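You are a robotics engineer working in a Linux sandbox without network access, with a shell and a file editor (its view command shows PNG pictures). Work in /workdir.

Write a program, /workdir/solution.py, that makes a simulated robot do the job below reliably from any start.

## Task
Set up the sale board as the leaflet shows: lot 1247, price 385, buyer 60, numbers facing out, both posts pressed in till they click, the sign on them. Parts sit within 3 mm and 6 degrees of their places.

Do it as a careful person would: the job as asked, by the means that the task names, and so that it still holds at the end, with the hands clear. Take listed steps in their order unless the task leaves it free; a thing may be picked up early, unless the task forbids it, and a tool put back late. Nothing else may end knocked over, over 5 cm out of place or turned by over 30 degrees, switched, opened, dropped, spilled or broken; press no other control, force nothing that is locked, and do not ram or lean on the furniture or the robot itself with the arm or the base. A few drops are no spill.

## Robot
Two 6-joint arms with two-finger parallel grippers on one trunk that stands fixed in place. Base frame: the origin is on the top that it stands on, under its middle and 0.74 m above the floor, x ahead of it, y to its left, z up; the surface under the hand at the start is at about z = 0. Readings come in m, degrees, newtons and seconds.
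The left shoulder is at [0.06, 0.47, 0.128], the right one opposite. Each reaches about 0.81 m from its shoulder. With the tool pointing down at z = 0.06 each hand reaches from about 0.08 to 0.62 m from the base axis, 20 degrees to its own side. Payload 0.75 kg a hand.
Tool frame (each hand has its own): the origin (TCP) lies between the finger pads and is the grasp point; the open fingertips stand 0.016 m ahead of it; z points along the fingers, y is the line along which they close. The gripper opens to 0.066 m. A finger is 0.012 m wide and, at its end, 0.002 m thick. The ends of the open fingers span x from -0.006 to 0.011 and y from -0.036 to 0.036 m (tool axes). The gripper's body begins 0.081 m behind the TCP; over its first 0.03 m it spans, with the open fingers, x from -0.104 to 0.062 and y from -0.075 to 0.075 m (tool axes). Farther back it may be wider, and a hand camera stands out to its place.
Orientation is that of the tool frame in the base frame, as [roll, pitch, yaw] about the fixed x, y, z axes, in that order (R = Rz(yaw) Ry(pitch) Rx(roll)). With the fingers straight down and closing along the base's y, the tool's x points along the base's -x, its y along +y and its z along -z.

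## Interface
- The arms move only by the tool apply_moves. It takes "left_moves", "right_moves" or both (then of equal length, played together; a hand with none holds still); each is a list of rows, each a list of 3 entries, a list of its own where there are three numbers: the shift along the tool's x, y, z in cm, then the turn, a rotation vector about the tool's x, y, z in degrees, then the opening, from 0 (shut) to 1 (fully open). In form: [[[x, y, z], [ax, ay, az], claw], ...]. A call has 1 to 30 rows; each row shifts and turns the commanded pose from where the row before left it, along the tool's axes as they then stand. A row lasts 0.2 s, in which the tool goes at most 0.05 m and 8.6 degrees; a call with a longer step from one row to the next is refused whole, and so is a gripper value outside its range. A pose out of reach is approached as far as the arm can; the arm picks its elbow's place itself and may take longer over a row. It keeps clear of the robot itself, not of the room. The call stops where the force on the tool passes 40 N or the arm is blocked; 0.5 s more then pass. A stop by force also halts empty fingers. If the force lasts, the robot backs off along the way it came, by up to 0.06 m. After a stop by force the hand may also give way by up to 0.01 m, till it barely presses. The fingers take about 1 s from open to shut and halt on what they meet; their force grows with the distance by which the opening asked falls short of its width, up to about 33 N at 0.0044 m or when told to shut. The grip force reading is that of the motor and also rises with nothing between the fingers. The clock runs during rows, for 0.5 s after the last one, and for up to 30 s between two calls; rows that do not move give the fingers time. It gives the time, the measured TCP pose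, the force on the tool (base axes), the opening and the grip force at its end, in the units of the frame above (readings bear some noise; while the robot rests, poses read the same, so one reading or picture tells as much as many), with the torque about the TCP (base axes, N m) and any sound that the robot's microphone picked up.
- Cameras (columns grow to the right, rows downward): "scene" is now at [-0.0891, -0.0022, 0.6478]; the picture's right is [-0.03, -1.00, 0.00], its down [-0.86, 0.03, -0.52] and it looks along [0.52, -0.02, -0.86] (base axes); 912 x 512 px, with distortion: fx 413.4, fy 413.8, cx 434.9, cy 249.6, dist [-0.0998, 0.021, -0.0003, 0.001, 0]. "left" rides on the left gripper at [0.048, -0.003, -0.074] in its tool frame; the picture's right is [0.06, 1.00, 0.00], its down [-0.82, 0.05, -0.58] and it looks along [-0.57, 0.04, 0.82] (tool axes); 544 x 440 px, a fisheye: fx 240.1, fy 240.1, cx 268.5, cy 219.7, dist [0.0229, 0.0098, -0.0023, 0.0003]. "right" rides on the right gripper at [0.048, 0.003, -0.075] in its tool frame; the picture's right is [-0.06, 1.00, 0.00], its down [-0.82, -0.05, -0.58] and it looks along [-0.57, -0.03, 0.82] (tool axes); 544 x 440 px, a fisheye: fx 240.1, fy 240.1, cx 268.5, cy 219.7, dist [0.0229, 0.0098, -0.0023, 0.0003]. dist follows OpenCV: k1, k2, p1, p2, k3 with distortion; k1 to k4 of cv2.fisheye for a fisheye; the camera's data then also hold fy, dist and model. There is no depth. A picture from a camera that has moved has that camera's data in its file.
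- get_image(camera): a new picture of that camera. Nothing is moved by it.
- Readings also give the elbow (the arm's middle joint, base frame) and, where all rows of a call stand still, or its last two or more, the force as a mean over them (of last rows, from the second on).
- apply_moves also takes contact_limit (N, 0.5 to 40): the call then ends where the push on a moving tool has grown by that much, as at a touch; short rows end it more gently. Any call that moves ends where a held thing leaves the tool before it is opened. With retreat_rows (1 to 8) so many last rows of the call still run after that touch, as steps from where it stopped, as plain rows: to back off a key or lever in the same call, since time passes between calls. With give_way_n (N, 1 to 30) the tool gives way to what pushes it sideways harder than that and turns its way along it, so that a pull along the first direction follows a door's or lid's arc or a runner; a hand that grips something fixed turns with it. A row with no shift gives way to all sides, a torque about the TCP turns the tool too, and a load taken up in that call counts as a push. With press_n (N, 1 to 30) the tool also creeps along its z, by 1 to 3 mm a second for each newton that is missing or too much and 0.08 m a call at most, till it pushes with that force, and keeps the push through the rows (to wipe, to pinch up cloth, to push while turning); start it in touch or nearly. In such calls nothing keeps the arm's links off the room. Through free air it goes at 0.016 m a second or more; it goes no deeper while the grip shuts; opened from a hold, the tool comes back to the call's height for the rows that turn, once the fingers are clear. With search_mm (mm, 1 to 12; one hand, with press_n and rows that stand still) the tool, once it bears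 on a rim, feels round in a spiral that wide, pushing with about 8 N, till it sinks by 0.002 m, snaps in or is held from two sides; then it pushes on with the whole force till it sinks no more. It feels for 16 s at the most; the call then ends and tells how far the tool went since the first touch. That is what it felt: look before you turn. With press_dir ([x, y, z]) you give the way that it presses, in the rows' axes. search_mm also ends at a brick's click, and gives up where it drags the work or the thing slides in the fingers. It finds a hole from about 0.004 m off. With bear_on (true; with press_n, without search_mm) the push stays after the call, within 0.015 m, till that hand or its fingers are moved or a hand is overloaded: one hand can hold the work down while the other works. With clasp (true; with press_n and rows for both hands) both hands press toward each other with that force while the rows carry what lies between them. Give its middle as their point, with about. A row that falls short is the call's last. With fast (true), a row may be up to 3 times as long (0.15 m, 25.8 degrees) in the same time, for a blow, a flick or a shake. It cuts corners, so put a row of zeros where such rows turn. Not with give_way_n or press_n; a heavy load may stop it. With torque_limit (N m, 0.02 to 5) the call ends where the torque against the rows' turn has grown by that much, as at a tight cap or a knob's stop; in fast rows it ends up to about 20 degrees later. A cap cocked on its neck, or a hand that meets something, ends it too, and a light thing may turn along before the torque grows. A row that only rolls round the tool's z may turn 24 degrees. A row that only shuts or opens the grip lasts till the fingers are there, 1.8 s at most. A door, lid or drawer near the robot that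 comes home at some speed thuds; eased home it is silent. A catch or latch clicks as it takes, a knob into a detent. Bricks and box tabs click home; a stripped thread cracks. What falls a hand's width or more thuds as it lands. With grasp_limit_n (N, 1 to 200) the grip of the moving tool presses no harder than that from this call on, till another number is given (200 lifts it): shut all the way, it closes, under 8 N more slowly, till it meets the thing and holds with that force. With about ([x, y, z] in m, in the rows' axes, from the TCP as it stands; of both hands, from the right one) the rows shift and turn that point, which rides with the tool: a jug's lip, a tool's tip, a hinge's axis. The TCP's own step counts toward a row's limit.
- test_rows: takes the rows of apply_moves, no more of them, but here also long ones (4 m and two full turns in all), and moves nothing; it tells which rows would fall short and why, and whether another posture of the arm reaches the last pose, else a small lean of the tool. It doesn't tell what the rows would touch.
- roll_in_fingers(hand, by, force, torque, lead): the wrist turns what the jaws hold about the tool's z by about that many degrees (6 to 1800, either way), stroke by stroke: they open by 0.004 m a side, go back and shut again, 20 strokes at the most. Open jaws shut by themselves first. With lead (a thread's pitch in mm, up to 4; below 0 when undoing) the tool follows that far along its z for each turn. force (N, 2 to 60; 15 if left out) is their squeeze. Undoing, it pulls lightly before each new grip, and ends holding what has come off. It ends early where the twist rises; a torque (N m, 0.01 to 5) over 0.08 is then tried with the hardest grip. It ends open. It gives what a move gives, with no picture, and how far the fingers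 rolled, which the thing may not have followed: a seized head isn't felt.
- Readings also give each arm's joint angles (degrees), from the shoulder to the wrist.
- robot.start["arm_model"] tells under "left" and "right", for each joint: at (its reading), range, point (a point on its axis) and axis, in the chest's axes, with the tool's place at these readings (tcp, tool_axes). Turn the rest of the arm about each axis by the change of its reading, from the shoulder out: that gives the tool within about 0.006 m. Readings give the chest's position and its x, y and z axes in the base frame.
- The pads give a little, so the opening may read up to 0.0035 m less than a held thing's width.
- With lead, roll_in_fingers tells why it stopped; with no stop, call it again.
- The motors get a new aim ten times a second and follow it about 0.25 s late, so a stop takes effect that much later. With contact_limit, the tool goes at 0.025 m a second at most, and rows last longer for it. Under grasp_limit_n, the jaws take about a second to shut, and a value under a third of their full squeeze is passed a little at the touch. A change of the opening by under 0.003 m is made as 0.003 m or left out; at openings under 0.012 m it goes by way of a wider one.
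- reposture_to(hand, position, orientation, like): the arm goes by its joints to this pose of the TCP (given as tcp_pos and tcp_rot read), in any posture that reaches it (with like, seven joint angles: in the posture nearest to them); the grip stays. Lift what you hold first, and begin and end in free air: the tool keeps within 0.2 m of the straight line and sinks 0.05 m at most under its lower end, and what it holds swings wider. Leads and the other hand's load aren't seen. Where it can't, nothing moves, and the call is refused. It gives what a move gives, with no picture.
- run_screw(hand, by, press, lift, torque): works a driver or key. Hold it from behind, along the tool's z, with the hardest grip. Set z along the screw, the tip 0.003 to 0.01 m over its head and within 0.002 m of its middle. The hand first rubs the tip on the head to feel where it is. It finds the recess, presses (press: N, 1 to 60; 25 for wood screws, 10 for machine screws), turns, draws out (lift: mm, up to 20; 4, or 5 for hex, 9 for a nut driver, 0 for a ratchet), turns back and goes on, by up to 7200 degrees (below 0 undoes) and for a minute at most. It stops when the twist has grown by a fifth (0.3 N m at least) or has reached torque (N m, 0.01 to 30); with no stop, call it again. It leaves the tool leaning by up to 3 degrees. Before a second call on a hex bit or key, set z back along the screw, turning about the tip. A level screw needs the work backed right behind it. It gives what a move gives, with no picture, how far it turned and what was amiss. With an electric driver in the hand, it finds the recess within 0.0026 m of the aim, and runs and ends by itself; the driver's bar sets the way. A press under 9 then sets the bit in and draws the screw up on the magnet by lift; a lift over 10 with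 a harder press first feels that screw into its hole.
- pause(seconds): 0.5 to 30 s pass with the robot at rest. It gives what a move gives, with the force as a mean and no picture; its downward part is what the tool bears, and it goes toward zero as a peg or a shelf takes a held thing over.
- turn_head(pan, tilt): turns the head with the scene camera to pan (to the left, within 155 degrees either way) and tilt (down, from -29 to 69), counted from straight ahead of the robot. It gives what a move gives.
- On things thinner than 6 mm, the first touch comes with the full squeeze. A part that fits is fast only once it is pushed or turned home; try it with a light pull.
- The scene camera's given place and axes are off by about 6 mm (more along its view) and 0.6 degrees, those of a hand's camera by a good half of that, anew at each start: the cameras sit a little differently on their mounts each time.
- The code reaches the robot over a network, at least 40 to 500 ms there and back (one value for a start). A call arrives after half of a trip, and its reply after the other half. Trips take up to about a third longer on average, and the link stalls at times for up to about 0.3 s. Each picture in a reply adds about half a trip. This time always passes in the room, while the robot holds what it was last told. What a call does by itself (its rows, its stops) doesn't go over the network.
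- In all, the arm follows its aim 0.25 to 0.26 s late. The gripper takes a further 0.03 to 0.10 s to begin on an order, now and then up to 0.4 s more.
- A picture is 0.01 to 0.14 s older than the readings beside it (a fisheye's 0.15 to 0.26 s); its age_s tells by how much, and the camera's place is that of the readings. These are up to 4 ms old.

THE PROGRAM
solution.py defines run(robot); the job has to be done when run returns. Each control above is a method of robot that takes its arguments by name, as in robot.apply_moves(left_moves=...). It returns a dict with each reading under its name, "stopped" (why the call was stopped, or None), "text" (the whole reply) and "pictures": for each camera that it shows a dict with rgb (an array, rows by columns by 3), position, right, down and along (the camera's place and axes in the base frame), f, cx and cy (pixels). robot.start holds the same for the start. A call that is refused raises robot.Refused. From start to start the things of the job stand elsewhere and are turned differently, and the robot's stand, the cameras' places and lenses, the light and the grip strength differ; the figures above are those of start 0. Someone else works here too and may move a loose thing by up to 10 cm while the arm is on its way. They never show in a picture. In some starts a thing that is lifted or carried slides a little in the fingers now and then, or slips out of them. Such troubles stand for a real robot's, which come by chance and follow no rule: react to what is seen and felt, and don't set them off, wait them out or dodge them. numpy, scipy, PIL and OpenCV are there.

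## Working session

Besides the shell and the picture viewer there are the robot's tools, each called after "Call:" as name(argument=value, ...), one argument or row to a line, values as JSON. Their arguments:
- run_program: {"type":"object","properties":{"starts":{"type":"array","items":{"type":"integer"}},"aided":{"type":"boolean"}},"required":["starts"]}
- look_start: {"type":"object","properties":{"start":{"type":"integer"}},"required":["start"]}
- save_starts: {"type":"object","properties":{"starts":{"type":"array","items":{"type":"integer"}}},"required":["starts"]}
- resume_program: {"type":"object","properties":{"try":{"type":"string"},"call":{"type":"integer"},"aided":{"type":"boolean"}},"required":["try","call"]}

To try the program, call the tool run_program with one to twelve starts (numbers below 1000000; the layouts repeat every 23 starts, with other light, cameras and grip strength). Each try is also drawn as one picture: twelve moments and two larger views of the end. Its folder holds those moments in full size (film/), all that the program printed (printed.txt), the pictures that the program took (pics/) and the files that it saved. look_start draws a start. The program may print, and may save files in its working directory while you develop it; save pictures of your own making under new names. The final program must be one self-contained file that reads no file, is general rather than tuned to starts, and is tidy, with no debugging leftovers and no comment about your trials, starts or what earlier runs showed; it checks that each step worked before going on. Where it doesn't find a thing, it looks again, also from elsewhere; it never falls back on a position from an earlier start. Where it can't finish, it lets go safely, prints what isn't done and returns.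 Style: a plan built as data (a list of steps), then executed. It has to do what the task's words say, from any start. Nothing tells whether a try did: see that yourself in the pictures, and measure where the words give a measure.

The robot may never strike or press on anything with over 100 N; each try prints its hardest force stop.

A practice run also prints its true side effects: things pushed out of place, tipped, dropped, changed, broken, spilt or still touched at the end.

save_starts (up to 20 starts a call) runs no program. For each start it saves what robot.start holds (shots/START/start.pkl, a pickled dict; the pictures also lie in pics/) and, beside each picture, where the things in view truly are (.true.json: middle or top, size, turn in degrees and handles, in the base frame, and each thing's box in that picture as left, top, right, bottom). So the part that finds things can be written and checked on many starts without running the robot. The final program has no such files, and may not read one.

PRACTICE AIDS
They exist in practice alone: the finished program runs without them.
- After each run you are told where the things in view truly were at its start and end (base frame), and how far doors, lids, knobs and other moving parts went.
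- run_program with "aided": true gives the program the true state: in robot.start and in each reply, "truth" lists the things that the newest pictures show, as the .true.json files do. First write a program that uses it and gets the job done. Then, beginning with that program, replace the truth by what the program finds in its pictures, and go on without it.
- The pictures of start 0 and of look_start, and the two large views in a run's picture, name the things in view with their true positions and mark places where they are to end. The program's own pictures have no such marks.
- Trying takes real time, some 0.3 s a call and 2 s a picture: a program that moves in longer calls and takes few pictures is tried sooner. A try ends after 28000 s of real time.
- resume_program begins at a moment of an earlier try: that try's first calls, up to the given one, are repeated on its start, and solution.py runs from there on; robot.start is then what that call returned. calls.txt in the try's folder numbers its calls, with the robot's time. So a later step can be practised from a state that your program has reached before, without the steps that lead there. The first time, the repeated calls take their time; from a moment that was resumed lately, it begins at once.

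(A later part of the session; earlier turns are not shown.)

```bash
cd /workdir && ls && wc -l src/*
```

```text
dev
pics
runs
shots
solution.py
src
src_018
src_022
src_025b
src_026
src_031
start0
   130 src/10_geometry.py
   168 src/20_shapes.py
   285 src/30_view.py
    74 src/35_digits.py
   358 src/40_belief.py
   101 src/60_paths.py
   242 src/65_planner.py
   160 src/70_arms.py
   473 src/80_job.py
  1991 total
```

```bash
cd /workdir && cat src/10_geometry.py src/60_paths.py
```

```text
"""Sets up the sale board: number blocks into their pockets, two posts pressed home, the sign on top.

One Kalman filter holds the arms' and cameras' errors and the pose of every thing; it is fed by
fitting edge models of the things to the pictures. A planner picks hand, grip and path for each move.
Metres and radians throughout; a pose is a 4 x 4 matrix; a thing's frame has x to its right, y to
its back and z up, with the origin in the middle of its foot.
"""
import contextlib
import itertools
from collections import Counter, namedtuple

import cv2
import numpy as np
from scipy.spatial import ConvexHull
from scipy.spatial.transform import Rotation

MM, DEG = 1e-3, np.pi / 180
HANDS = ('left', 'right')
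OTHER = dict(left='right', right='left')
UP = np.array([0., 0., 1.])


class Trouble(Exception):
    """A step went otherwise than planned."""


# ---------------------------------------------------------------- poses

def pose(position=(0, 0, 0), rotation=np.eye(3)):
    position, rotation = np.asarray(position, float), np.asarray(rotation, float)
    T = np.zeros(np.broadcast_shapes(position.shape[:-1], rotation.shape[:-2]) + (4, 4))
    T[..., :3, :3], T[..., :3, 3], T[..., 3, 3] = rotation, position, 1
    return T


def turn(axis, angle):
    """The pose turned about axis 0, 1 or 2; angle may be an array."""
    i, j = (axis + 1) % 3, (axis + 2) % 3
    T = np.zeros(np.shape(angle) + (4, 4))
    T[..., axis, axis] = T[..., 3, 3] = 1
    T[..., i, i] = T[..., j, j] = np.cos(angle)
    T[..., j, i] = np.sin(angle)
    T[..., i, j] = -T[..., j, i]
    return T


def shift(x=0., y=0., z=0.):
    return pose((x, y, z))


def inv(T):
    R = np.swapaxes(T[..., :3, :3], -1, -2)
    return pose(-(R @ T[..., :3, 3:])[..., 0], R)


def apply(T, points):
    return np.atleast_2d(points) @ np.swapaxes(T[..., :3, :3], -1, -2) + T[..., None, :3, 3]


def twist(d):
    """The pose of a shift and a rotation vector."""
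    return pose(d[..., :3], Rotation.from_rotvec(d[..., 3:]).as_matrix())


def untwist(T):
    return np.concatenate([T[..., :3, 3], Rotation.from_matrix(T[..., :3, :3]).as_rotvec()], -1)


def carry(T):
    """The matrix that takes a small twist in the frame T to the same motion in T's parent frame."""
    R = T[:3, :3]
    return np.block([[R, np.cross(T[:3, 3], R.T).T], [np.zeros((3, 3)), R]])


def norm(v):
    return np.linalg.norm(v, axis=-1)


def unit(v):
    return v / (norm(v)[..., None] + 1e-12)


# ---------------------------------------------------------------- the arms' kinematics

SHOULDER = {'left': np.array([.06, .47, .128]), 'right': np.array([.06, -.47, .128])}
ELBOW, FOREARM, HAND_LENGTH = np.array([.0595, 0, .3]), .3, .2
JOINT_LOW = {hand: np.array([waist, -95, 34, -120, 14, -170]) * DEG for hand, waist in zip(HANDS, (-75, -60))}
JOINT_HIGH = {hand: np.array([waist, 66, 165, 120, 121, 170]) * DEG for hand, waist in zip(HANDS, (60, 75))}


def links(hand, q):
    """The frames of the six joints and of the tool at joint angles q."""
    waist = pose(SHOULDER[hand]) @ turn(2, q[..., 0])
    shoulder = waist @ turn(1, q[..., 1])
    elbow = shoulder @ pose(ELBOW) @ turn(1, q[..., 2])
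    roll = elbow @ shift(z=FOREARM) @ turn(2, q[..., 3])
    pitch = roll @ turn(1, q[..., 4])
    wrist = pitch @ turn(2, q[..., 5])
    return waist, shoulder, elbow, roll, pitch, wrist, wrist @ shift(z=HAND_LENGTH)


def forward(hand, q):
    return links(hand, q)[-1]


def inverse(hand, T):
    """The joint angles, elbow up, of a tool pose; beyond reach they are those of the stretched arm."""
    w = T[..., :3, 3] - HAND_LENGTH * T[..., :3, 2] - SHOULDER[hand]
    upper, crook = norm(ELBOW), np.arctan2(ELBOW[0], ELBOW[2])
    bend = np.arccos(np.clip((norm(w) ** 2 - upper ** 2 - FOREARM ** 2) / (2 * upper * FOREARM), -1, 1))
    waist = np.arctan2(w[..., 1], w[..., 0])
    shoulder = (np.arctan2(norm(w[..., :2]), w[..., 2]) - crook
                - np.arctan2(FOREARM * np.sin(bend), upper + FOREARM * np.cos(bend)))
    M = turn(1, -shoulder - bend - crook) @ turn(2, -waist) @ T
    return np.stack([waist, shoulder, bend + crook, np.arctan2(M[..., 1, 2], M[..., 0, 2]),
                     np.arccos(np.clip(M[..., 2, 2], -1, 1)), np.arctan2(M[..., 2, 1], -M[..., 2, 0])], -1)


def leeway(hand, q):
    """How far the joints are from the ends of their working ranges (below 0: outside)."""
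    return np.minimum(q - JOINT_LOW[hand], JOINT_HIGH[hand] - q).min(-1)


def jacobian(hand, q):
    """The tool's speed and spin (base axes) for each joint's speed."""
    *frames, tool = links(hand, q)
    axes = np.array([F[:3, k] for F, k in zip(frames, (2, 1, 1, 2, 1, 2))])
    return np.hstack([np.cross(axes, [tool[:3, 3] - F[:3, 3] for F in frames]), axes]).T


# ---------------------------------------------------------------- paths

DOWN = turn(1, np.pi)
PARKED = {hand: inverse(hand, pose(SHOULDER[hand] + (.19, 0, .18)) @ DOWN) for hand in HANDS}
ARM_POINTS = [(1, np.array([.2 * UP, .3 * UP, ELBOW])), (2, np.outer(np.linspace(.05, .3, 6), UP))]
ARM_RADIUS, TRAVEL_ROOM = 52 * MM, 20 * MM
EFFORT = np.array([.45, .45, .35, .2, .25, .12])


class Room:
    """All that one arm has to keep clear of, but for the given things; what the hand holds goes with it."""

    def __init__(self, belief, hand, without=(), extra=()):
        held = [thing for thing in belief.things if thing.parent == hand]
        (_, right, _), (far, left, _) = belief.mat.min(0) / MM, belief.mat.max(0) / MM
        bounds = [box(-500, 1000, -1000, 1000, -100, 0), box(far, far + 200, -900, 900, 0, 900),
                  box(-400, far, right - 200, right, 0, 900), box(200, far, left + 80, left + 300, 0, 280),
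                  rod(119, 0, 88, 60, 470), rod(119, 0, 88, 60, -470)]
        walls = Shape([(corners, 'robot') for corners in bounds])
        mislaid = [(thing.shape, belief.where(thing)) for thing in belief.stock
                   if not thing.known and belief.board in (thing, thing.parent)]
        self.hand, self.snags = hand, [tool for who, tool in belief.snags if who == hand]
        self.solids = Solids(belief.bodies([hand, *held, *without]) + [(walls, np.eye(4)), *mislaid, *extra])
        self.load = np.vstack([np.zeros((0, 3))] + [apply(thing.relative, thing.shape.outline) for thing in held])

    def clearance(self, q, opening, loaded=True):
        """The least room that the arm has at each of the joint angles q."""
        frames, load = links(self.hand, np.atleast_2d(q)), self.load[:len(self.load) * loaded]
        points = np.vstack([GRIPPER, load])
        points = points + np.multiply.outer(opening / 2, np.outer(np.pad(GRIPPER_SIDE, (0, len(load))), (0, 1, 0)))
        arm = np.concatenate([apply(frames[k], along) for k, along in ARM_POINTS], 1)
        room = self.solids.distance(apply(frames[-1], points), .04) - np.pad(GRIPPER_ROOM, (0, len(load)))
        folded = apply(inv(frames[1]) @ frames[-1], points[..., ::4, :])
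        own = norm(folded - np.clip(folded, 0, .3 * UP)).min(1)
        return np.minimum(room.min(1), np.minimum(own, self.solids.distance(arm, .08).min(1)) - ARM_RADIUS)

    def route(self, start, goal, opening):
        """The shortest of the roomiest ways over raised and drawn-in postures, as joint angles, or None."""
        ends = np.array([start, goal])
        at_ends, known = self.clearance(ends, opening), {}
        postures = [[end] + self.ways_out(end) for end in ends]

        def shortfall(a, b):
            key = a.tobytes() + b.tobytes()
            if key not in known:
                q = np.linspace(a, b, 3 + int(norm((b - a) * EFFORT) / .012))
                gone = np.maximum(norm((q[:, None] - ends) * EFFORT) - .03, 0)
                needed = np.minimum((at_ends + .15 * gone).min(1), TRAVEL_ROOM)
                known[key] = ((needed - self.clearance(q, opening)) / np.maximum(needed, 5 * MM)).max()
            return known[key]

        ways = [[start, a, b, goal] for a in postures[0] for b in postures[1]]
        ways += [[start, a, c, d, b, goal] for a in postures[0][1:4] for b in postures[1][1:4]
                 for c in postures[0][-3:] for d in postures[1][-3:]]
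        ways = [[q for q, after in zip(way, way[1:] + [None]) if q is not after] for way in ways]
        ways.sort(key=lambda way: norm(np.diff(way, axis=0) * EFFORT).sum() + .02 * len(way))
        for allowed, way in itertools.product((.15, .35, .6), ways):
            if all(shortfall(a, b) < allowed for a, b in zip(way, way[1:])):
                return self.paced(way, opening)
        return None

    def paced(self, way, opening):
        """A way cut into steps that are the shorter, the less room there is."""
        steps = [way[0]]
        for corner in way[1:]:
            while steps[-1] is not corner:
                left = norm((corner - steps[-1]) * EFFORT)
                ahead = steps[-1] + np.outer([0, min(.03 / (left + 1e-9), 1)], corner - steps[-1])
                room = self.clearance(ahead, opening).min()
                stride = np.interp(room, (.008, .018, .027), (.012, .025, .055))
                steps.append(corner if left < stride else steps[-1] + (corner - steps[-1]) * stride / left)
        return steps[1:]

    def ways_out(self, q):
        T = forward(self.hand, q)
        moved = [shift(z=.03) @ T, T @ shift(z=-.04), shift(z=.07) @ T, shift(z=.12) @ T, shift(z=.19) @ T]
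        ways = [inverse(self.hand, T) for T in moved] + [q - np.array([0, lean, 0, 0, 0, 0]) * DEG for lean in (14, 30)]
        ways += [np.r_[q[0], np.array(posture) * DEG, q[5]] for posture in ((-12, 85, 0, 100), (-38, 112, 0, 100))]
        return list(np.clip(ways, np.minimum(JOINT_LOW[self.hand], q), np.maximum(JOINT_HIGH[self.hand], q)))


def stations(belief, hands, spots, normals, close, lowest=.12):
    """Hands and joint angles, the best first, from which a camera sees spots that face along the normals.
    A spot counts by its normal's length, in full when it is seen as large as from straight ahead at `close`."""
    ranked = []
    for hand in hands:
        near = spots[RANDOM.integers(len(spots), size=12000)] * (1, 1, 0)
        places = near + RANDOM.uniform((-1, -1, 0), (1, 1, 1), near.shape) * (close, close, .33 - lowest) + lowest * UP
        leans = twist(RANDOM.normal(size=(len(near), 6)) * (0, 0, 0, .4, .4, 0))
        q = inverse(hand, pose(places) @ leans @ turn(2, RANDOM.uniform(-np.pi, np.pi, len(near))) @ DOWN)
        q = q[(leeway(hand, q) > 5 * DEG) & (abs(q[:, 3]) < 60 * DEG)]
        eyes = forward(hand, q) @ belief.mounts[hand]
        seen, toward = unit(apply(inv(eyes), spots)), eyes[:, None, :3, 3] - spots
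        merits = np.clip((unit(toward) * normals).sum(-1) * close / norm(toward), 0, norm(normals))
        merits *= (seen[..., 1] < -.17) & (seen[..., 2] > .68)
        merits /= 1 + .3 * norm((q - belief.joints(hand)) * EFFORT)[:, None]
        room, order = Room(belief, hand), np.argsort(-merits.sum(1))[:150]
        for k in order[room.clearance(q[order], FULL_OPENING) > 24 * MM][:40] if len(q) else ():
            unhidden = room.solids.cast(eyes[k, :3, 3], -unit(toward[k]))[0] > norm(toward[k]) - 3 * MM
            ranked.append((merits[k] @ unhidden, hand, q[k]))
    return [(hand, q) for merit, hand, q in sorted(ranked, key=lambda entry: -entry[0]) if merit > 0]
```

```bash
cd /workdir && cat src/65_planner.py src/20_shapes.py
```

```text
# ---------------------------------------------------------------- planning

BACK, LIFT = shift(z=-.047), shift(z=.038)
TAKING_ROOM, LEAVING_ROOM = 12 * MM, 9 * MM

# A grip is the tool's pose in a thing's frame, first with open jaws and then shut, for they turn a skew thing square.
Grip = namedtuple('Grip', 'open shut span width cost')
# A leg begins a way over some stops on the table to one of the goals; to press a post there are no stops at all.
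Leg = namedtuple('Leg', 'hand grip stops goal cost')
Drag = namedtuple('Drag', 'hand grip path blockers cost')


def grips_on(shape, anchors, jaws, tilts):
    """The grips that leave the palm clear, of all anchors (pose, cost), jaws and tilts about their closing line.
    Jaws are: their yaw when open and when shut (degrees), the thing's width for each (mm), and a cost."""
    solid, grips = Solids([(shape, np.eye(4))]), []
    for (anchor, extra), (yaw, square, span, width, cost), half, tilt in itertools.product(anchors, jaws, (0, 180), tilts):
        tools = anchor @ turn(2, (np.array([yaw, square]) + half) * DEG) @ turn(1, tilt * DEG) @ DOWN @ pose(-PAD)
        if solid.distance(apply(tools[1], GRIPPER[GRIPPER_SIDE == 0])).min() > 8 * MM:
            grips.append(Grip(*tools, span * MM, width * MM, cost + extra))
    return grips


def round_jaws(width):
    return [(yaw, yaw, width, width, 0) for yaw in range(0, 180, 15)]


FLAT_JAWS = [(0, 0, 18, 18, 0)]
BLOCK_JAWS = FLAT_JAWS + [(90, 90, 40, 40, 1), (66, 66, 44, 42, 3), (114, 114, 44, 42, 3)] + [
    (side * yaw, 0, span, 18, cost) for yaw, span, cost in ((15, 26, 2), (30, 33, 4)) for side in (-1, 1)]
BLOCK_GRIPS = grips_on(BLOCKS['white'], [(T @ shift(z=.035), 0) for T in TURNOVERS[::2]], BLOCK_JAWS,
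                       range(-70, 71, 10))
GRIPS = dict(sign=grips_on(SIGN, [(shift(x * MM, 0, .026), (x / 40) ** 2) for x in range(-60, 61, 20)], FLAT_JAWS,
                           range(-50, 51, 10)),
             post=grips_on(POST, [(shift(z=.043), 0)], round_jaws(14), range(-50, 1, 10))
             + grips_on(POST, [(shift(z=.043), 0)], round_jaws(14)[::6], [*range(-130, -59, 10), *range(60, 131, 10)]),
             edge=grips_on(SIGN, [(shift(x * MM, 0, .025) @ turn(0, side * 90 * DEG), 0) for x in (-45, 45)
                                  for side in (-1, 1)], [(0, 0, 50, 50, 0)], range(-40, 41, 10)),
             pin=grips_on(POST, [(shift(z=.0855), 0)], round_jaws(8), range(-50, 51, 10)),
             board=grips_on(BOARD, [(shift(-.095, y * MM, (height + 19) * MM), 0) for _, _, _, height, y, _ in STEPS],
                            [(0, 0, 12, 12, 0)], range(-50, 51, 10)),
             **dict.fromkeys(DIGITS, BLOCK_GRIPS))


def stances(tools):
    """The tool at a grip, backed away from it and lifted from it."""
    return np.array([tools, tools @ BACK, LIFT @ tools])


def awkwardness(hand, tools, allowance=0.):
    """The cost of gripping at tool poses, by their lean and by the joints' leeway; infinite out of reach."""
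    lean = np.arccos(np.clip(-tools[..., 2, 2], -1, 1))
    costs = (lean / (30 * DEG)) ** 2 + (tools[..., 2, 1] / .12) ** 2
    worthwhile = (costs < 9) & (norm(tools[..., :3, 3] - HAND_LENGTH * tools[..., :3, 2] - SHOULDER[hand]) < .61)
    spare = np.full(costs.shape, -np.inf)
    spare[worthwhile] = leeway(hand, inverse(hand, stances(tools[worthwhile]))).min(0)
    return np.where(spare > -allowance, costs + np.clip(1 - spare / (5 * DEG), 0, 2) ** 2, np.inf)


def crowding(room, tools, openings):
    """The cost of what stands close to the hand at tool poses, and of mishaps there; infinite where it would touch."""
    q = inverse(room.hand, stances(tools))
    spare = room.clearance(q.reshape(-1, 6), np.tile(openings, 3), loaded=False).reshape(3, -1).min(0)
    mishaps = sum(np.exp(-(((tools - snag) / (.7, .7, .7, .04)) ** 2).sum((1, 2))) for snag in room.snags)
    return np.where(spare > .5 * MM, np.clip((8 * MM - spare) / (4 * MM), 0, 9) ** 2 + 3 * mishaps, np.inf)


def table_sites(belief, thing, rests, count, keep_clear):
    """Free places on the mat for a thing: those planned for it before, and new ones, most where both hands reach."""
    count *= len(BLOCK_GRIPS) // len(GRIPS[thing.kind])
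    x, y = RANDOM.uniform(.07, .56, 12 * count), RANDOM.normal(0, RANDOM.choice([.06, .2], 12 * count))
    sites = pose(np.c_[x, y, 0 * x]) @ turn(2, RANDOM.uniform(-np.pi, np.pi, len(x))) @ RANDOM.choice(rests, len(x))
    sites, solids = np.array([*thing.stops, *sites]), Solids(belief.bodies([thing, *HANDS]) + list(keep_clear))
    for points in (thing.shape.centres, np.vstack(thing.shape.corners), thing.shape.outline[::3]):
        points = apply(sites, points)
        on_mat = ((points > belief.mat.min(0) + .03) & (points < belief.mat.max(0) - .03))[..., :2].all((1, 2))
        sites = sites[on_mat & (solids.distance(points).min(1) > .018)] if len(sites) else sites
    return sites[:count]


class Transfer:
    """The ways to take a thing to one of its goal poses, or aside if it has none, with stops at spare sites.

    Its tables run over site, hand and grip. Site 0 is where the thing is; the last grip is the one it is held by.
    """

    def __init__(self, belief, thing, goals, spares):
        self.held = thing.parent in HANDS and (HANDS.index(thing.parent), len(GRIPS[thing.kind]))
        width = belief.openings[thing.parent] if self.held else 0
        self.grips = GRIPS[thing.kind] + [Grip(inv(thing.relative), inv(thing.relative), width, width, 0)]
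        opened, shut, self.spans, _, extras = (np.array(column) for column in zip(*self.grips))
        self.sites, self.goals = np.array([belief.where(thing), *goals, *spares]), len(goals)
        self.tools = self.sites[:, None] @ opened
        self.rooms = [Room(belief, hand, [thing, other], arm_bodies(other, PARKED[other], FULL_OPENING))
                      for hand, other in OTHER.items()]
        allowances = np.zeros(self.tools.shape[:2])
        allowances[1 + len(goals):], allowances[:, -1] = -1.5 * DEG, DEG
        self.costs = np.stack([awkwardness(hand, self.tools, allowances) + extras for hand in HANDS], 1)
        self.costs += norm(self.sites[:, :2, 3] - self.sites[0, :2, 3])[:, None, None]
        self.unchecked = np.isfinite(self.costs)
        self.becomes = np.array([abs(opened[:-1] - T).sum((1, 2)).argmin() for T in shut[:-1]] + [len(shut) - 1])
        self.barred = np.tile(np.where(self.becomes == np.arange(len(shut)), 0, np.inf), (len(self.sites), 1, 1))
        self.barred[0] = np.inf
        if thing.parent is belief.board:
            self.costs[0] += self.barred[-1]
        self.ends = np.arange(len(self.sites)) <= (len(goals) or np.inf)
        self.relay_cost = 3.5 if thing.kind in DIGITS else 7

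    def cheapest(self):
        """The cost and the links (site, hand, grip) of the best way, as far as the tables know."""
        onward = np.where(self.ends, 0, np.inf)
        for _ in range(3):
            puts = self.costs + self.barred + onward[:, None, None]
            takes = self.costs + puts.min(0)[:, self.becomes]
            takes[..., -1] = np.inf
            onward = np.where(self.ends, 0, takes.min((1, 2)) + self.relay_cost)
        hand, grip = self.held or divmod(takes[0].argmin(), len(self.grips))
        cost, links = puts[:, hand, grip].min() if self.held else takes[0, hand, grip], [(0, hand, grip)]
        while np.isfinite(cost):
            site = puts[:, hand, self.becomes[grip]].argmin()
            links.append((site, hand, self.becomes[grip]))
            if self.ends[site]:
                break
            hand, grip = divmod(takes[site].argmin(), len(self.grips))
            links.append((site, hand, grip))
        return cost, links

    def first_leg(self):
        """Checks the best way for room, with the next best grips at its sites, till one stands."""
        for _ in range(200):
            cost, links = self.cheapest()
            doubtful = [link for link in links[bool(self.held):] if self.unchecked[link]]
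            if not np.isfinite(cost):
                break
            if not doubtful:
                (_, hand, grip), last = links[0], links[-1][0]
                stops = [self.sites[site] for site, _, _ in links[1::2] if site > self.goals]
                note('plan', round(cost, 1), [(int(s), HANDS[h][0], int(g), round(float(self.costs[s, h, g]), 1)) for s, h, g in links])  #dev
                return Leg(HANDS[hand], self.grips[grip], stops, last - 1, cost)
            for site, hand, grip in doubtful:
                waiting = np.flatnonzero(self.unchecked[site, hand])
                batch = np.union1d([grip], waiting[np.argsort(self.costs[site, hand, waiting])[:8]])
                batch = batch[self.unchecked[site, hand, batch]]
                if len(batch):
                    openings = self.spans[batch] + (LEAVING_ROOM if site else TAKING_ROOM)
                    self.costs[site, hand, batch] += crowding(self.rooms[hand], self.tools[site, batch], openings)
                    self.unchecked[site, hand, batch] = False
        return None


def plan_leg(belief, thing, goals, rests, keep_clear=()):
    """The first leg of a transfer; more and more spare sites are tried while the best way is awkward."""
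    best = None
    for count, good_enough in ((5, 5), (200, 14), (900, 0)):
        transfer = Transfer(belief, thing, goals, table_sites(belief, thing, rests, count, keep_clear))
        leg = transfer.first_leg()
        if leg and (best is None or leg.cost < best.cost):
            best = leg
        if best and best.cost < good_enough or goals and np.isinf(transfer.costs[1:1 + len(goals)]).all():
            break
    return best


def plan_grip(belief, thing, grips):
    """The best of these grips on a thing where it is, or None."""
    tools, legs = belief.where(thing) @ np.array([grip.open for grip in grips]), []
    for hand in HANDS:
        costs = awkwardness(hand, tools)
        best = np.argsort(costs)[:min(np.isfinite(costs).sum(), 40)]
        if len(best):
            costs[best] += crowding(Room(belief, hand, [thing]), tools[best], [grips[0].span + TAKING_ROOM] * len(best))
            legs += [Leg(hand, grips[k], None, None, costs[k]) for k in best if np.isfinite(costs[k])]
    return min(legs, key=lambda leg: leg.cost, default=None)


def plan_pass(belief, thing):
    """The joint angles at which a hand can offer what it holds to the other hand, and the grip for that one."""
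    giver, taker, grips = thing.parent, OTHER[thing.parent], GRIPS[thing.kind]
    x, y, z, yaw, roll = RANDOM.uniform((.25, -.15, .15, -np.pi, -1.2), (.45, .15, .3, np.pi, 1.2), (2000, 5)).T
    sites = pose(np.c_[x, y, z]) @ turn(2, yaw) @ turn(0, roll)
    offers = inverse(giver, sites @ inv(thing.relative))
    fit = (leeway(giver, offers) > 8 * DEG) & (abs(roll) > .5)
    offers, tools = offers[fit], sites[fit, None] @ np.array([grip.open for grip in grips])
    costs = 6 * tools[..., 2, 2] + 6 * forward(giver, offers)[:, None, 2, 2] + [grip.cost for grip in grips]
    costs[leeway(taker, inverse(taker, stances(tools))).min(0) < 8 * DEG] = np.inf
    for site, k in zip(*np.unravel_index(np.argsort(costs, None)[:min(np.isfinite(costs).sum(), 1500)], costs.shape)):
        room = Room(belief, taker, [thing, giver], arm_bodies(giver, offers[site], belief.openings[giver]))
        if (room.clearance(inverse(taker, stances(tools[site, k])), FULL_OPENING / 2).min() > 15 * MM
                and Room(belief, giver).clearance(offers[site], FULL_OPENING) > TRAVEL_ROOM):
            return offers[site], grips[k]
    raise Trouble(f'the hands have no place to pass the {thing.name}')


def remoteness(boards, spots, hands):
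    """How far spots on the board lie outside the easy reach of those hands, for each of the board's poses."""
    spots = apply(boards, spots)
    reach = np.min([norm(spots + .285 * UP - SHOULDER[hand]) for hand in hands], 0)
    return ((np.maximum(reach - .58, 0) ** 2 + np.maximum(.19 - spots[..., 0], 0) ** 2) / .03 ** 2).sum(-1)


def plan_drags(belief, spots, movable):
    """Pulls on the board's labels that bring spots on it within reach: the first of them for either hand, and for
    each hand. The board trails the hand as on a pivot. Blockers are the movable things that must go first."""
    board = belief.board
    start, centre, gyration = belief.where(board), np.array([0, .026, 0]), .15
    loose = [thing for thing in belief.things if thing is not board and thing.parent is None]
    outlines = [apply(belief.where(thing), thing.shape.outline) for thing in loose] + [np.vstack(BODY.corners)]
    tolls = np.array([4 if thing in movable else np.inf for thing in loose] + [np.inf])
    opened, efforts, pulls = np.array([grip.open for grip in GRIPS['board']]), {}, []
    pivots = apply(opened, PAD)[:, 0] * (1, 1, 0)
    for hand in HANDS:
        efforts[hand] = awkwardness(hand, start @ opened)
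        reached = np.isfinite(efforts[hand])
        if reached.any():
            efforts[hand][reached] += crowding(Room(belief, hand), start @ opened[reached], np.full(reached.sum(), .026))

    def gaps(T):
        return np.array([norm(np.maximum(abs(apply(inv(T), points)) - BOARD.high, 0)[:, :2]).min() for points in outlines])

    first_gaps = gaps(start)
    for pivot, heading in itertools.product(np.unique(pivots.round(4), axis=0), np.arange(0, 360, 10) * DEG):
        path, step, blocked = [start], np.array([np.cos(heading), np.sin(heading), 0]) * .01, np.zeros(len(tolls), bool)
        worst = np.array([efforts[hand] for hand in HANDS]) + np.where(norm(pivots - pivot) < MM, 0, np.inf)
        for _ in range(24):
            lever = path[-1][:3, :3] @ (pivot - centre)
            swing = np.cross(lever, step)[2] / (gyration ** 2 + lever @ lever)
            path = path + [pose(step) @ path[-1] @ pose(pivot) @ turn(2, swing) @ pose(-pivot)]
            blocked = blocked | (gaps(path[-1]) < np.minimum(.012 + .0008 * len(path), first_gaps - MM))
            worst = np.maximum(worst, [awkwardness(hand, path[-1] @ opened) for hand in HANDS])
            cost = tolls[blocked].sum() + .15 * len(path) + worst.min()
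            if np.isinf(cost):
                break
            hand, grip = divmod(worst.argmin(), len(opened))
            blockers = [thing for thing, there in zip(loose, blocked) if there]
            pulls.append(Drag(HANDS[hand], GRIPS['board'][grip], path, blockers, cost))
    ends, drags = np.array([start] + [pull.path[-1] for pull in pulls]), {}
    for hands in (HANDS, HANDS[:1], HANDS[1:]) if pulls else ():
        remote = remoteness(ends, spots, HANDS) + 5 * remoteness(ends, spots[:1], hands)
        best = (remote[1:] + [pull.cost for pull in pulls]).argmin()
        if remote[1 + best] < remote[0] - 2:
            drags[best] = pulls[best]
    return list(drags.values())
# ---------------------------------------------------------------- shapes

# Each paint's colour on an upright face and on a level one.
PAINTS = dict(mat=((108, 140, 118), (108, 140, 118)), wood=((120, 88, 44), (175, 140, 91)),
              white=((172, 180, 165), (223, 230, 218)), yellow=((156, 132, 25), (224, 204, 126)),
              blue=((35, 77, 104), (87, 134, 180)), red=((86, 40, 33), (141, 70, 68)),
              brass=((130, 98, 18), (140, 110, 40)), pine=((147, 131, 87), (200, 178, 135)),
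              robot=((38, 42, 40), (48, 53, 50)))
PALETTE, ROOM_COLOUR = np.array(list(PAINTS.values()), float), np.array([185, 194, 185])
MAT, WOOD, WHITE = (list(PAINTS).index(paint) for paint in ('mat', 'wood', 'white'))
MOST_PLANES = 14


def box(x0, x1, y0, y1, z0, z1):
    return np.array(list(itertools.product((x0, x1), (y0, y1), (z0, z1)))) * MM


def ring(radius, z, x=0, y=0):
    a = np.arange(12) * 30 * DEG
    return np.c_[x + radius * np.cos(a), y + radius * np.sin(a), np.full(12, z)] * MM


def rod(radius, z0, z1, x=0, y=0):
    return np.vstack([ring(radius, z0, x, y), ring(radius, z1, x, y)])


class Shape:
    """Convex solids, each (corners, paint), with their edges eased, and the rims of holes in their tops.

    An edge is its two ends and the normals of its two faces; those of the rims come last.
    """

    def __init__(self, solids, rims=(), eased=MM):
        planes, edges, owners = [], [], []
        for n, (corners, _) in enumerate(solids):
            hull = ConvexHull(corners)
            faces = np.round(hull.equations, 6) + 0.
            planes.append(np.resize(np.unique(faces, axis=0), (MOST_PLANES, 4)))
            for f, triangle in enumerate(hull.simplices):
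                for k, g in enumerate(hull.neighbors[f]):
                    if g > f and faces[f, :3] @ faces[g, :3] < .9999:
                        edges.append([*corners[np.delete(triangle, k)], faces[f, :3], faces[g, :3]])
                        owners.append(n)
        for rim in rims:
            edges += [[a, b, UP, UP] for a, b in zip(rim, np.roll(rim, -1, 0))]
        self.edges, self.planes, self.eased = np.array(edges), np.array(planes), eased
        self.corners = [corners for corners, _ in solids]
        self.paints = np.array([list(PAINTS).index(paint) for _, paint in solids])
        self.edge_paints = self.paints[owners]
        self.centres = np.array([corners.mean(0) for corners in self.corners])
        self.radii = np.array([norm(corners - corners.mean(0)).max() for corners in self.corners])
        self.low, self.high = np.vstack(self.corners).min(0), np.vstack(self.corners).max(0)
        self.middle = (self.low + self.high) / 2
        self.outline = np.vstack([np.linspace(a, b, 2 + int(norm(b - a) / .012)) for a, b, _, _ in self.edges])


def resting_poses(shape):
    """A shape on the table on each of its faces, the upright one first."""
    turns = [np.eye(4), turn(0, np.pi)] + [turn(axis, side * 90 * DEG) for axis in (0, 1) for side in (-1, 1)]
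    return [shift(z=-apply(T, np.vstack(shape.corners))[:, 2].min()) @ T for T in turns]


def skin(corners, spacing):
    """Points all over a solid whose eight corners are ordered like those of a box."""
    c = corners.reshape(2, 2, 2, 3)
    steps = [np.linspace(0, 1, 1 + int(np.ceil(norm(np.diff(c, axis=k)).max() / spacing))) for k in range(3)]
    u = np.array(list(itertools.product(*steps)))
    u = u[((u == 0) | (u == 1)).any(1)]
    return np.einsum('ni,nj,nk,ijkd->nd', *[np.c_[1 - w, w] for w in u.T], c)


# The board's steps from the top down: paint of the row, front, back, height, line of the pockets, their count (mm).
STEPS = (('white', 12, 100, 98, 32, 4), ('yellow', -44, 12, 60, -24, 3), ('blue', -100, -44, 22, -80, 2))
POCKET_DEPTH, POST_DEPTH, POST_SHOULDER, POST_LENGTH = 14, 25, 75, 95
POCKETS = {paint: [(121 - 48 * k, y, height) for k in reversed(range(count))]
           for paint, _, _, height, y, count in STEPS}
HOLES = [(-120, 84, 98), (120, 84, 98)]

BOARD = Shape([(box(-155, 155, front, back, 0, height), 'wood') for _, front, back, height, _, _ in STEPS]
              + [(box(-147, -57, y - 6, y + 6, height, height + 34), paint) for paint, _, _, height, y, _ in STEPS],
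              [box(x - 20.7, x + 20.7, y - 9.75, y + 9.75, z, z)[[0, 4, 6, 2]]
               for row in POCKETS.values() for x, y, z in row] + [ring(7.4, z, x, y) for x, y, z in HOLES])
BLOCKS = {paint: Shape([(box(-20, 20, -9, 9, 0, 56), paint)]) for paint in POCKETS}
POST = Shape([(corners, 'brass') for corners in (
    np.vstack([ring(5.4, 0), ring(6.9, 1.5)]), rod(6.9, 1.5, POST_SHOULDER), rod(3.95, POST_SHOULDER, 93.7),
    np.vstack([ring(3.95, 93.7), ring(2.65, POST_LENGTH)]))], eased=0)
HOLDER = Shape([(box(-50, 50, -22, 22, 0, 24), 'pine')])
SIGN = Shape([(box(-140, 140, -9, 9, 0, 50), 'red')])
LEAFLET = Shape([(apply(shift(y=-96.5 * MM) @ turn(0, -26.9 * DEG), box(-210, 210, 0, 3, 0, 297)), 'white'),
                 (box(-210, 210, -94, 96.5, 0, 1), 'white')])
POLE_LEAN = turn(1, -12.2 * DEG)
BODY = Shape([(rod(52, 0, 40), 'robot'), (apply(POLE_LEAN, rod(36, 0, 620)), 'robot')]
             + [(corners, 'robot') for y in (-470, 470)
                for corners in (rod(108, 0, 24, 60, y), rod(62, 0, 170, 60, y), box(-140, 0, y - 42, y + 42, 0, 50))])

# A finger's sections along the tool's z: z, then x and y (beyond the half opening) from and to (mm).
FINGER = ((16, -1.8, 8.1, 0, 2), (-20, -14.5, 15, 3.5, 18.3), (-40, -23, 23, 5.5, 27), (-68, -29, 29, 7, 29))
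FINGER_PIECES = [np.array([[s[1 + i], s[3 + j], s[0]] for i in (0, 1) for j in (0, 1) for s in pair]) * MM
                 for pair in zip(FINGER, FINGER[1:])]
HAND_PIECES = [box(-36, 30, -75, 75, -100, -68), box(-104, -55, -26, 26, -130, -83), box(40, 62, -9, 9, -90, -68),
               box(-35, 35, -35, 35, -230, -100)]
FINGERS = {side: Shape([(corners * (1, side, 1), 'robot') for corners in FINGER_PIECES]) for side in (-1, 1)}
FINGERTIPS = {side: Shape([(FINGER_PIECES[0] * (1, side, 1), 'robot')]) for side in (-1, 1)}
PALM = Shape([(corners, 'robot') for corners in HAND_PIECES])
UPPER_ARM = Shape([(box(-35, 35, -48, 48, -30, 320), 'robot'), (box(0, 95, -48, 48, 265, 335), 'robot')])
LOWER_ARM = Shape([(rod(46, 0, 320), 'robot')])
FULL_OPENING = .066
PAD = np.array([3., 0, 12]) * MM


def gripper_points():
    """Points on the gripper, the side to which each opens, and the room that each needs."""
    parts = [(skin(corners * (1, side, 1), spacing * MM), side, room * MM) for side in (-1, 1)
             for corners, spacing, room in zip(FINGER_PIECES, (8, 14, 16), (0, 2, 3))]
    parts += [(skin(corners, spacing * MM), 0, room * MM)
              for corners, spacing, room in zip(HAND_PIECES, (17, 18, 12, 26), (4, 5, 3, 10))]
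    return (np.vstack([p for p, _, _ in parts]),
            *(np.concatenate([np.full(len(part[0]), part[k]) for part in parts]) for k in (1, 2)))


GRIPPER, GRIPPER_SIDE, GRIPPER_ROOM = gripper_points()


def arm_bodies(hand, q, opening):
    _, shoulder, elbow, _, _, _, tool = links(hand, q)
    return ([(UPPER_ARM, shoulder), (LOWER_ARM, elbow), (PALM, tool)]
            + [(FINGERS[side], tool @ shift(y=side * opening / 2)) for side in FINGERS])


class Solids:
    """The solids of several bodies, each (shape, pose), in the base frame."""

    def __init__(self, bodies):
        self.planes = np.vstack([shape.planes @ inv(T) for shape, T in bodies])
        self.centres = np.vstack([apply(T, shape.centres) for shape, T in bodies])
        self.radii = np.concatenate([shape.radii for shape, _ in bodies])
        self.paints = np.concatenate([shape.paints for shape, _ in bodies])
        self.owners = np.concatenate([[k] * len(shape.paints) for k, (shape, _) in enumerate(bodies)])

    def distance(self, points, within=.05):
        """Each point's distance to the nearest solid, up to `within` (below 0: inside it)."""
        flat = points.reshape(-1, 3)
        nearest = np.full(len(flat), within)
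        gaps = norm(self.centres - np.clip(self.centres, flat.min(0), flat.max(0))) - self.radii
        for k in np.flatnonzero(gaps < within):
            close = np.flatnonzero(((flat - self.centres[k]) ** 2).sum(1) < (self.radii[k] + within) ** 2)
            heights = self.planes[k, :, :3] @ flat[close].T + self.planes[k, :, 3:]
            nearest[close] = np.minimum(nearest[close], heights.max(0))
        return nearest.reshape(points.shape[:-1])

    def cast(self, origin, rays):
        """For each ray: how far it goes, and the body (-1: none), the paint and the colour that it meets."""
        depth, solid, level = np.full(len(rays), np.inf), np.full(len(rays), -1), np.zeros((len(rays), 1))
        toward = self.centres - origin
        grazing = np.where(norm(toward) > self.radii, np.sqrt(abs(norm(toward) ** 2 - self.radii ** 2)), -np.inf)
        passes = rays @ toward.T > grazing
        for k in np.flatnonzero(passes.any(0)):
            i, planes = np.flatnonzero(passes[:, k]), self.planes[k]
            slope = rays[i] @ planes[:, :3].T + 1e-12
            t = -(planes[:, :3] @ origin + planes[:, 3]) / slope
            entries = np.where(slope < 0, t, -np.inf)
            enter, leave = entries.max(1), np.where(slope < 0, np.inf, t).min(1)
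            hit = (0 < enter) & (enter < leave) & (enter < depth[i])
            depth[i[hit]], solid[i[hit]] = enter[hit], k
            level[i[hit], 0] = np.maximum(planes[entries[hit].argmax(1), 2], 0)
        paint = np.append(self.paints, MAT)[solid]
        colour = PALETTE[paint, 0] * (1 - level) + PALETTE[paint, 1] * level
        return depth, np.append(self.owners, -1)[solid], paint, colour
```

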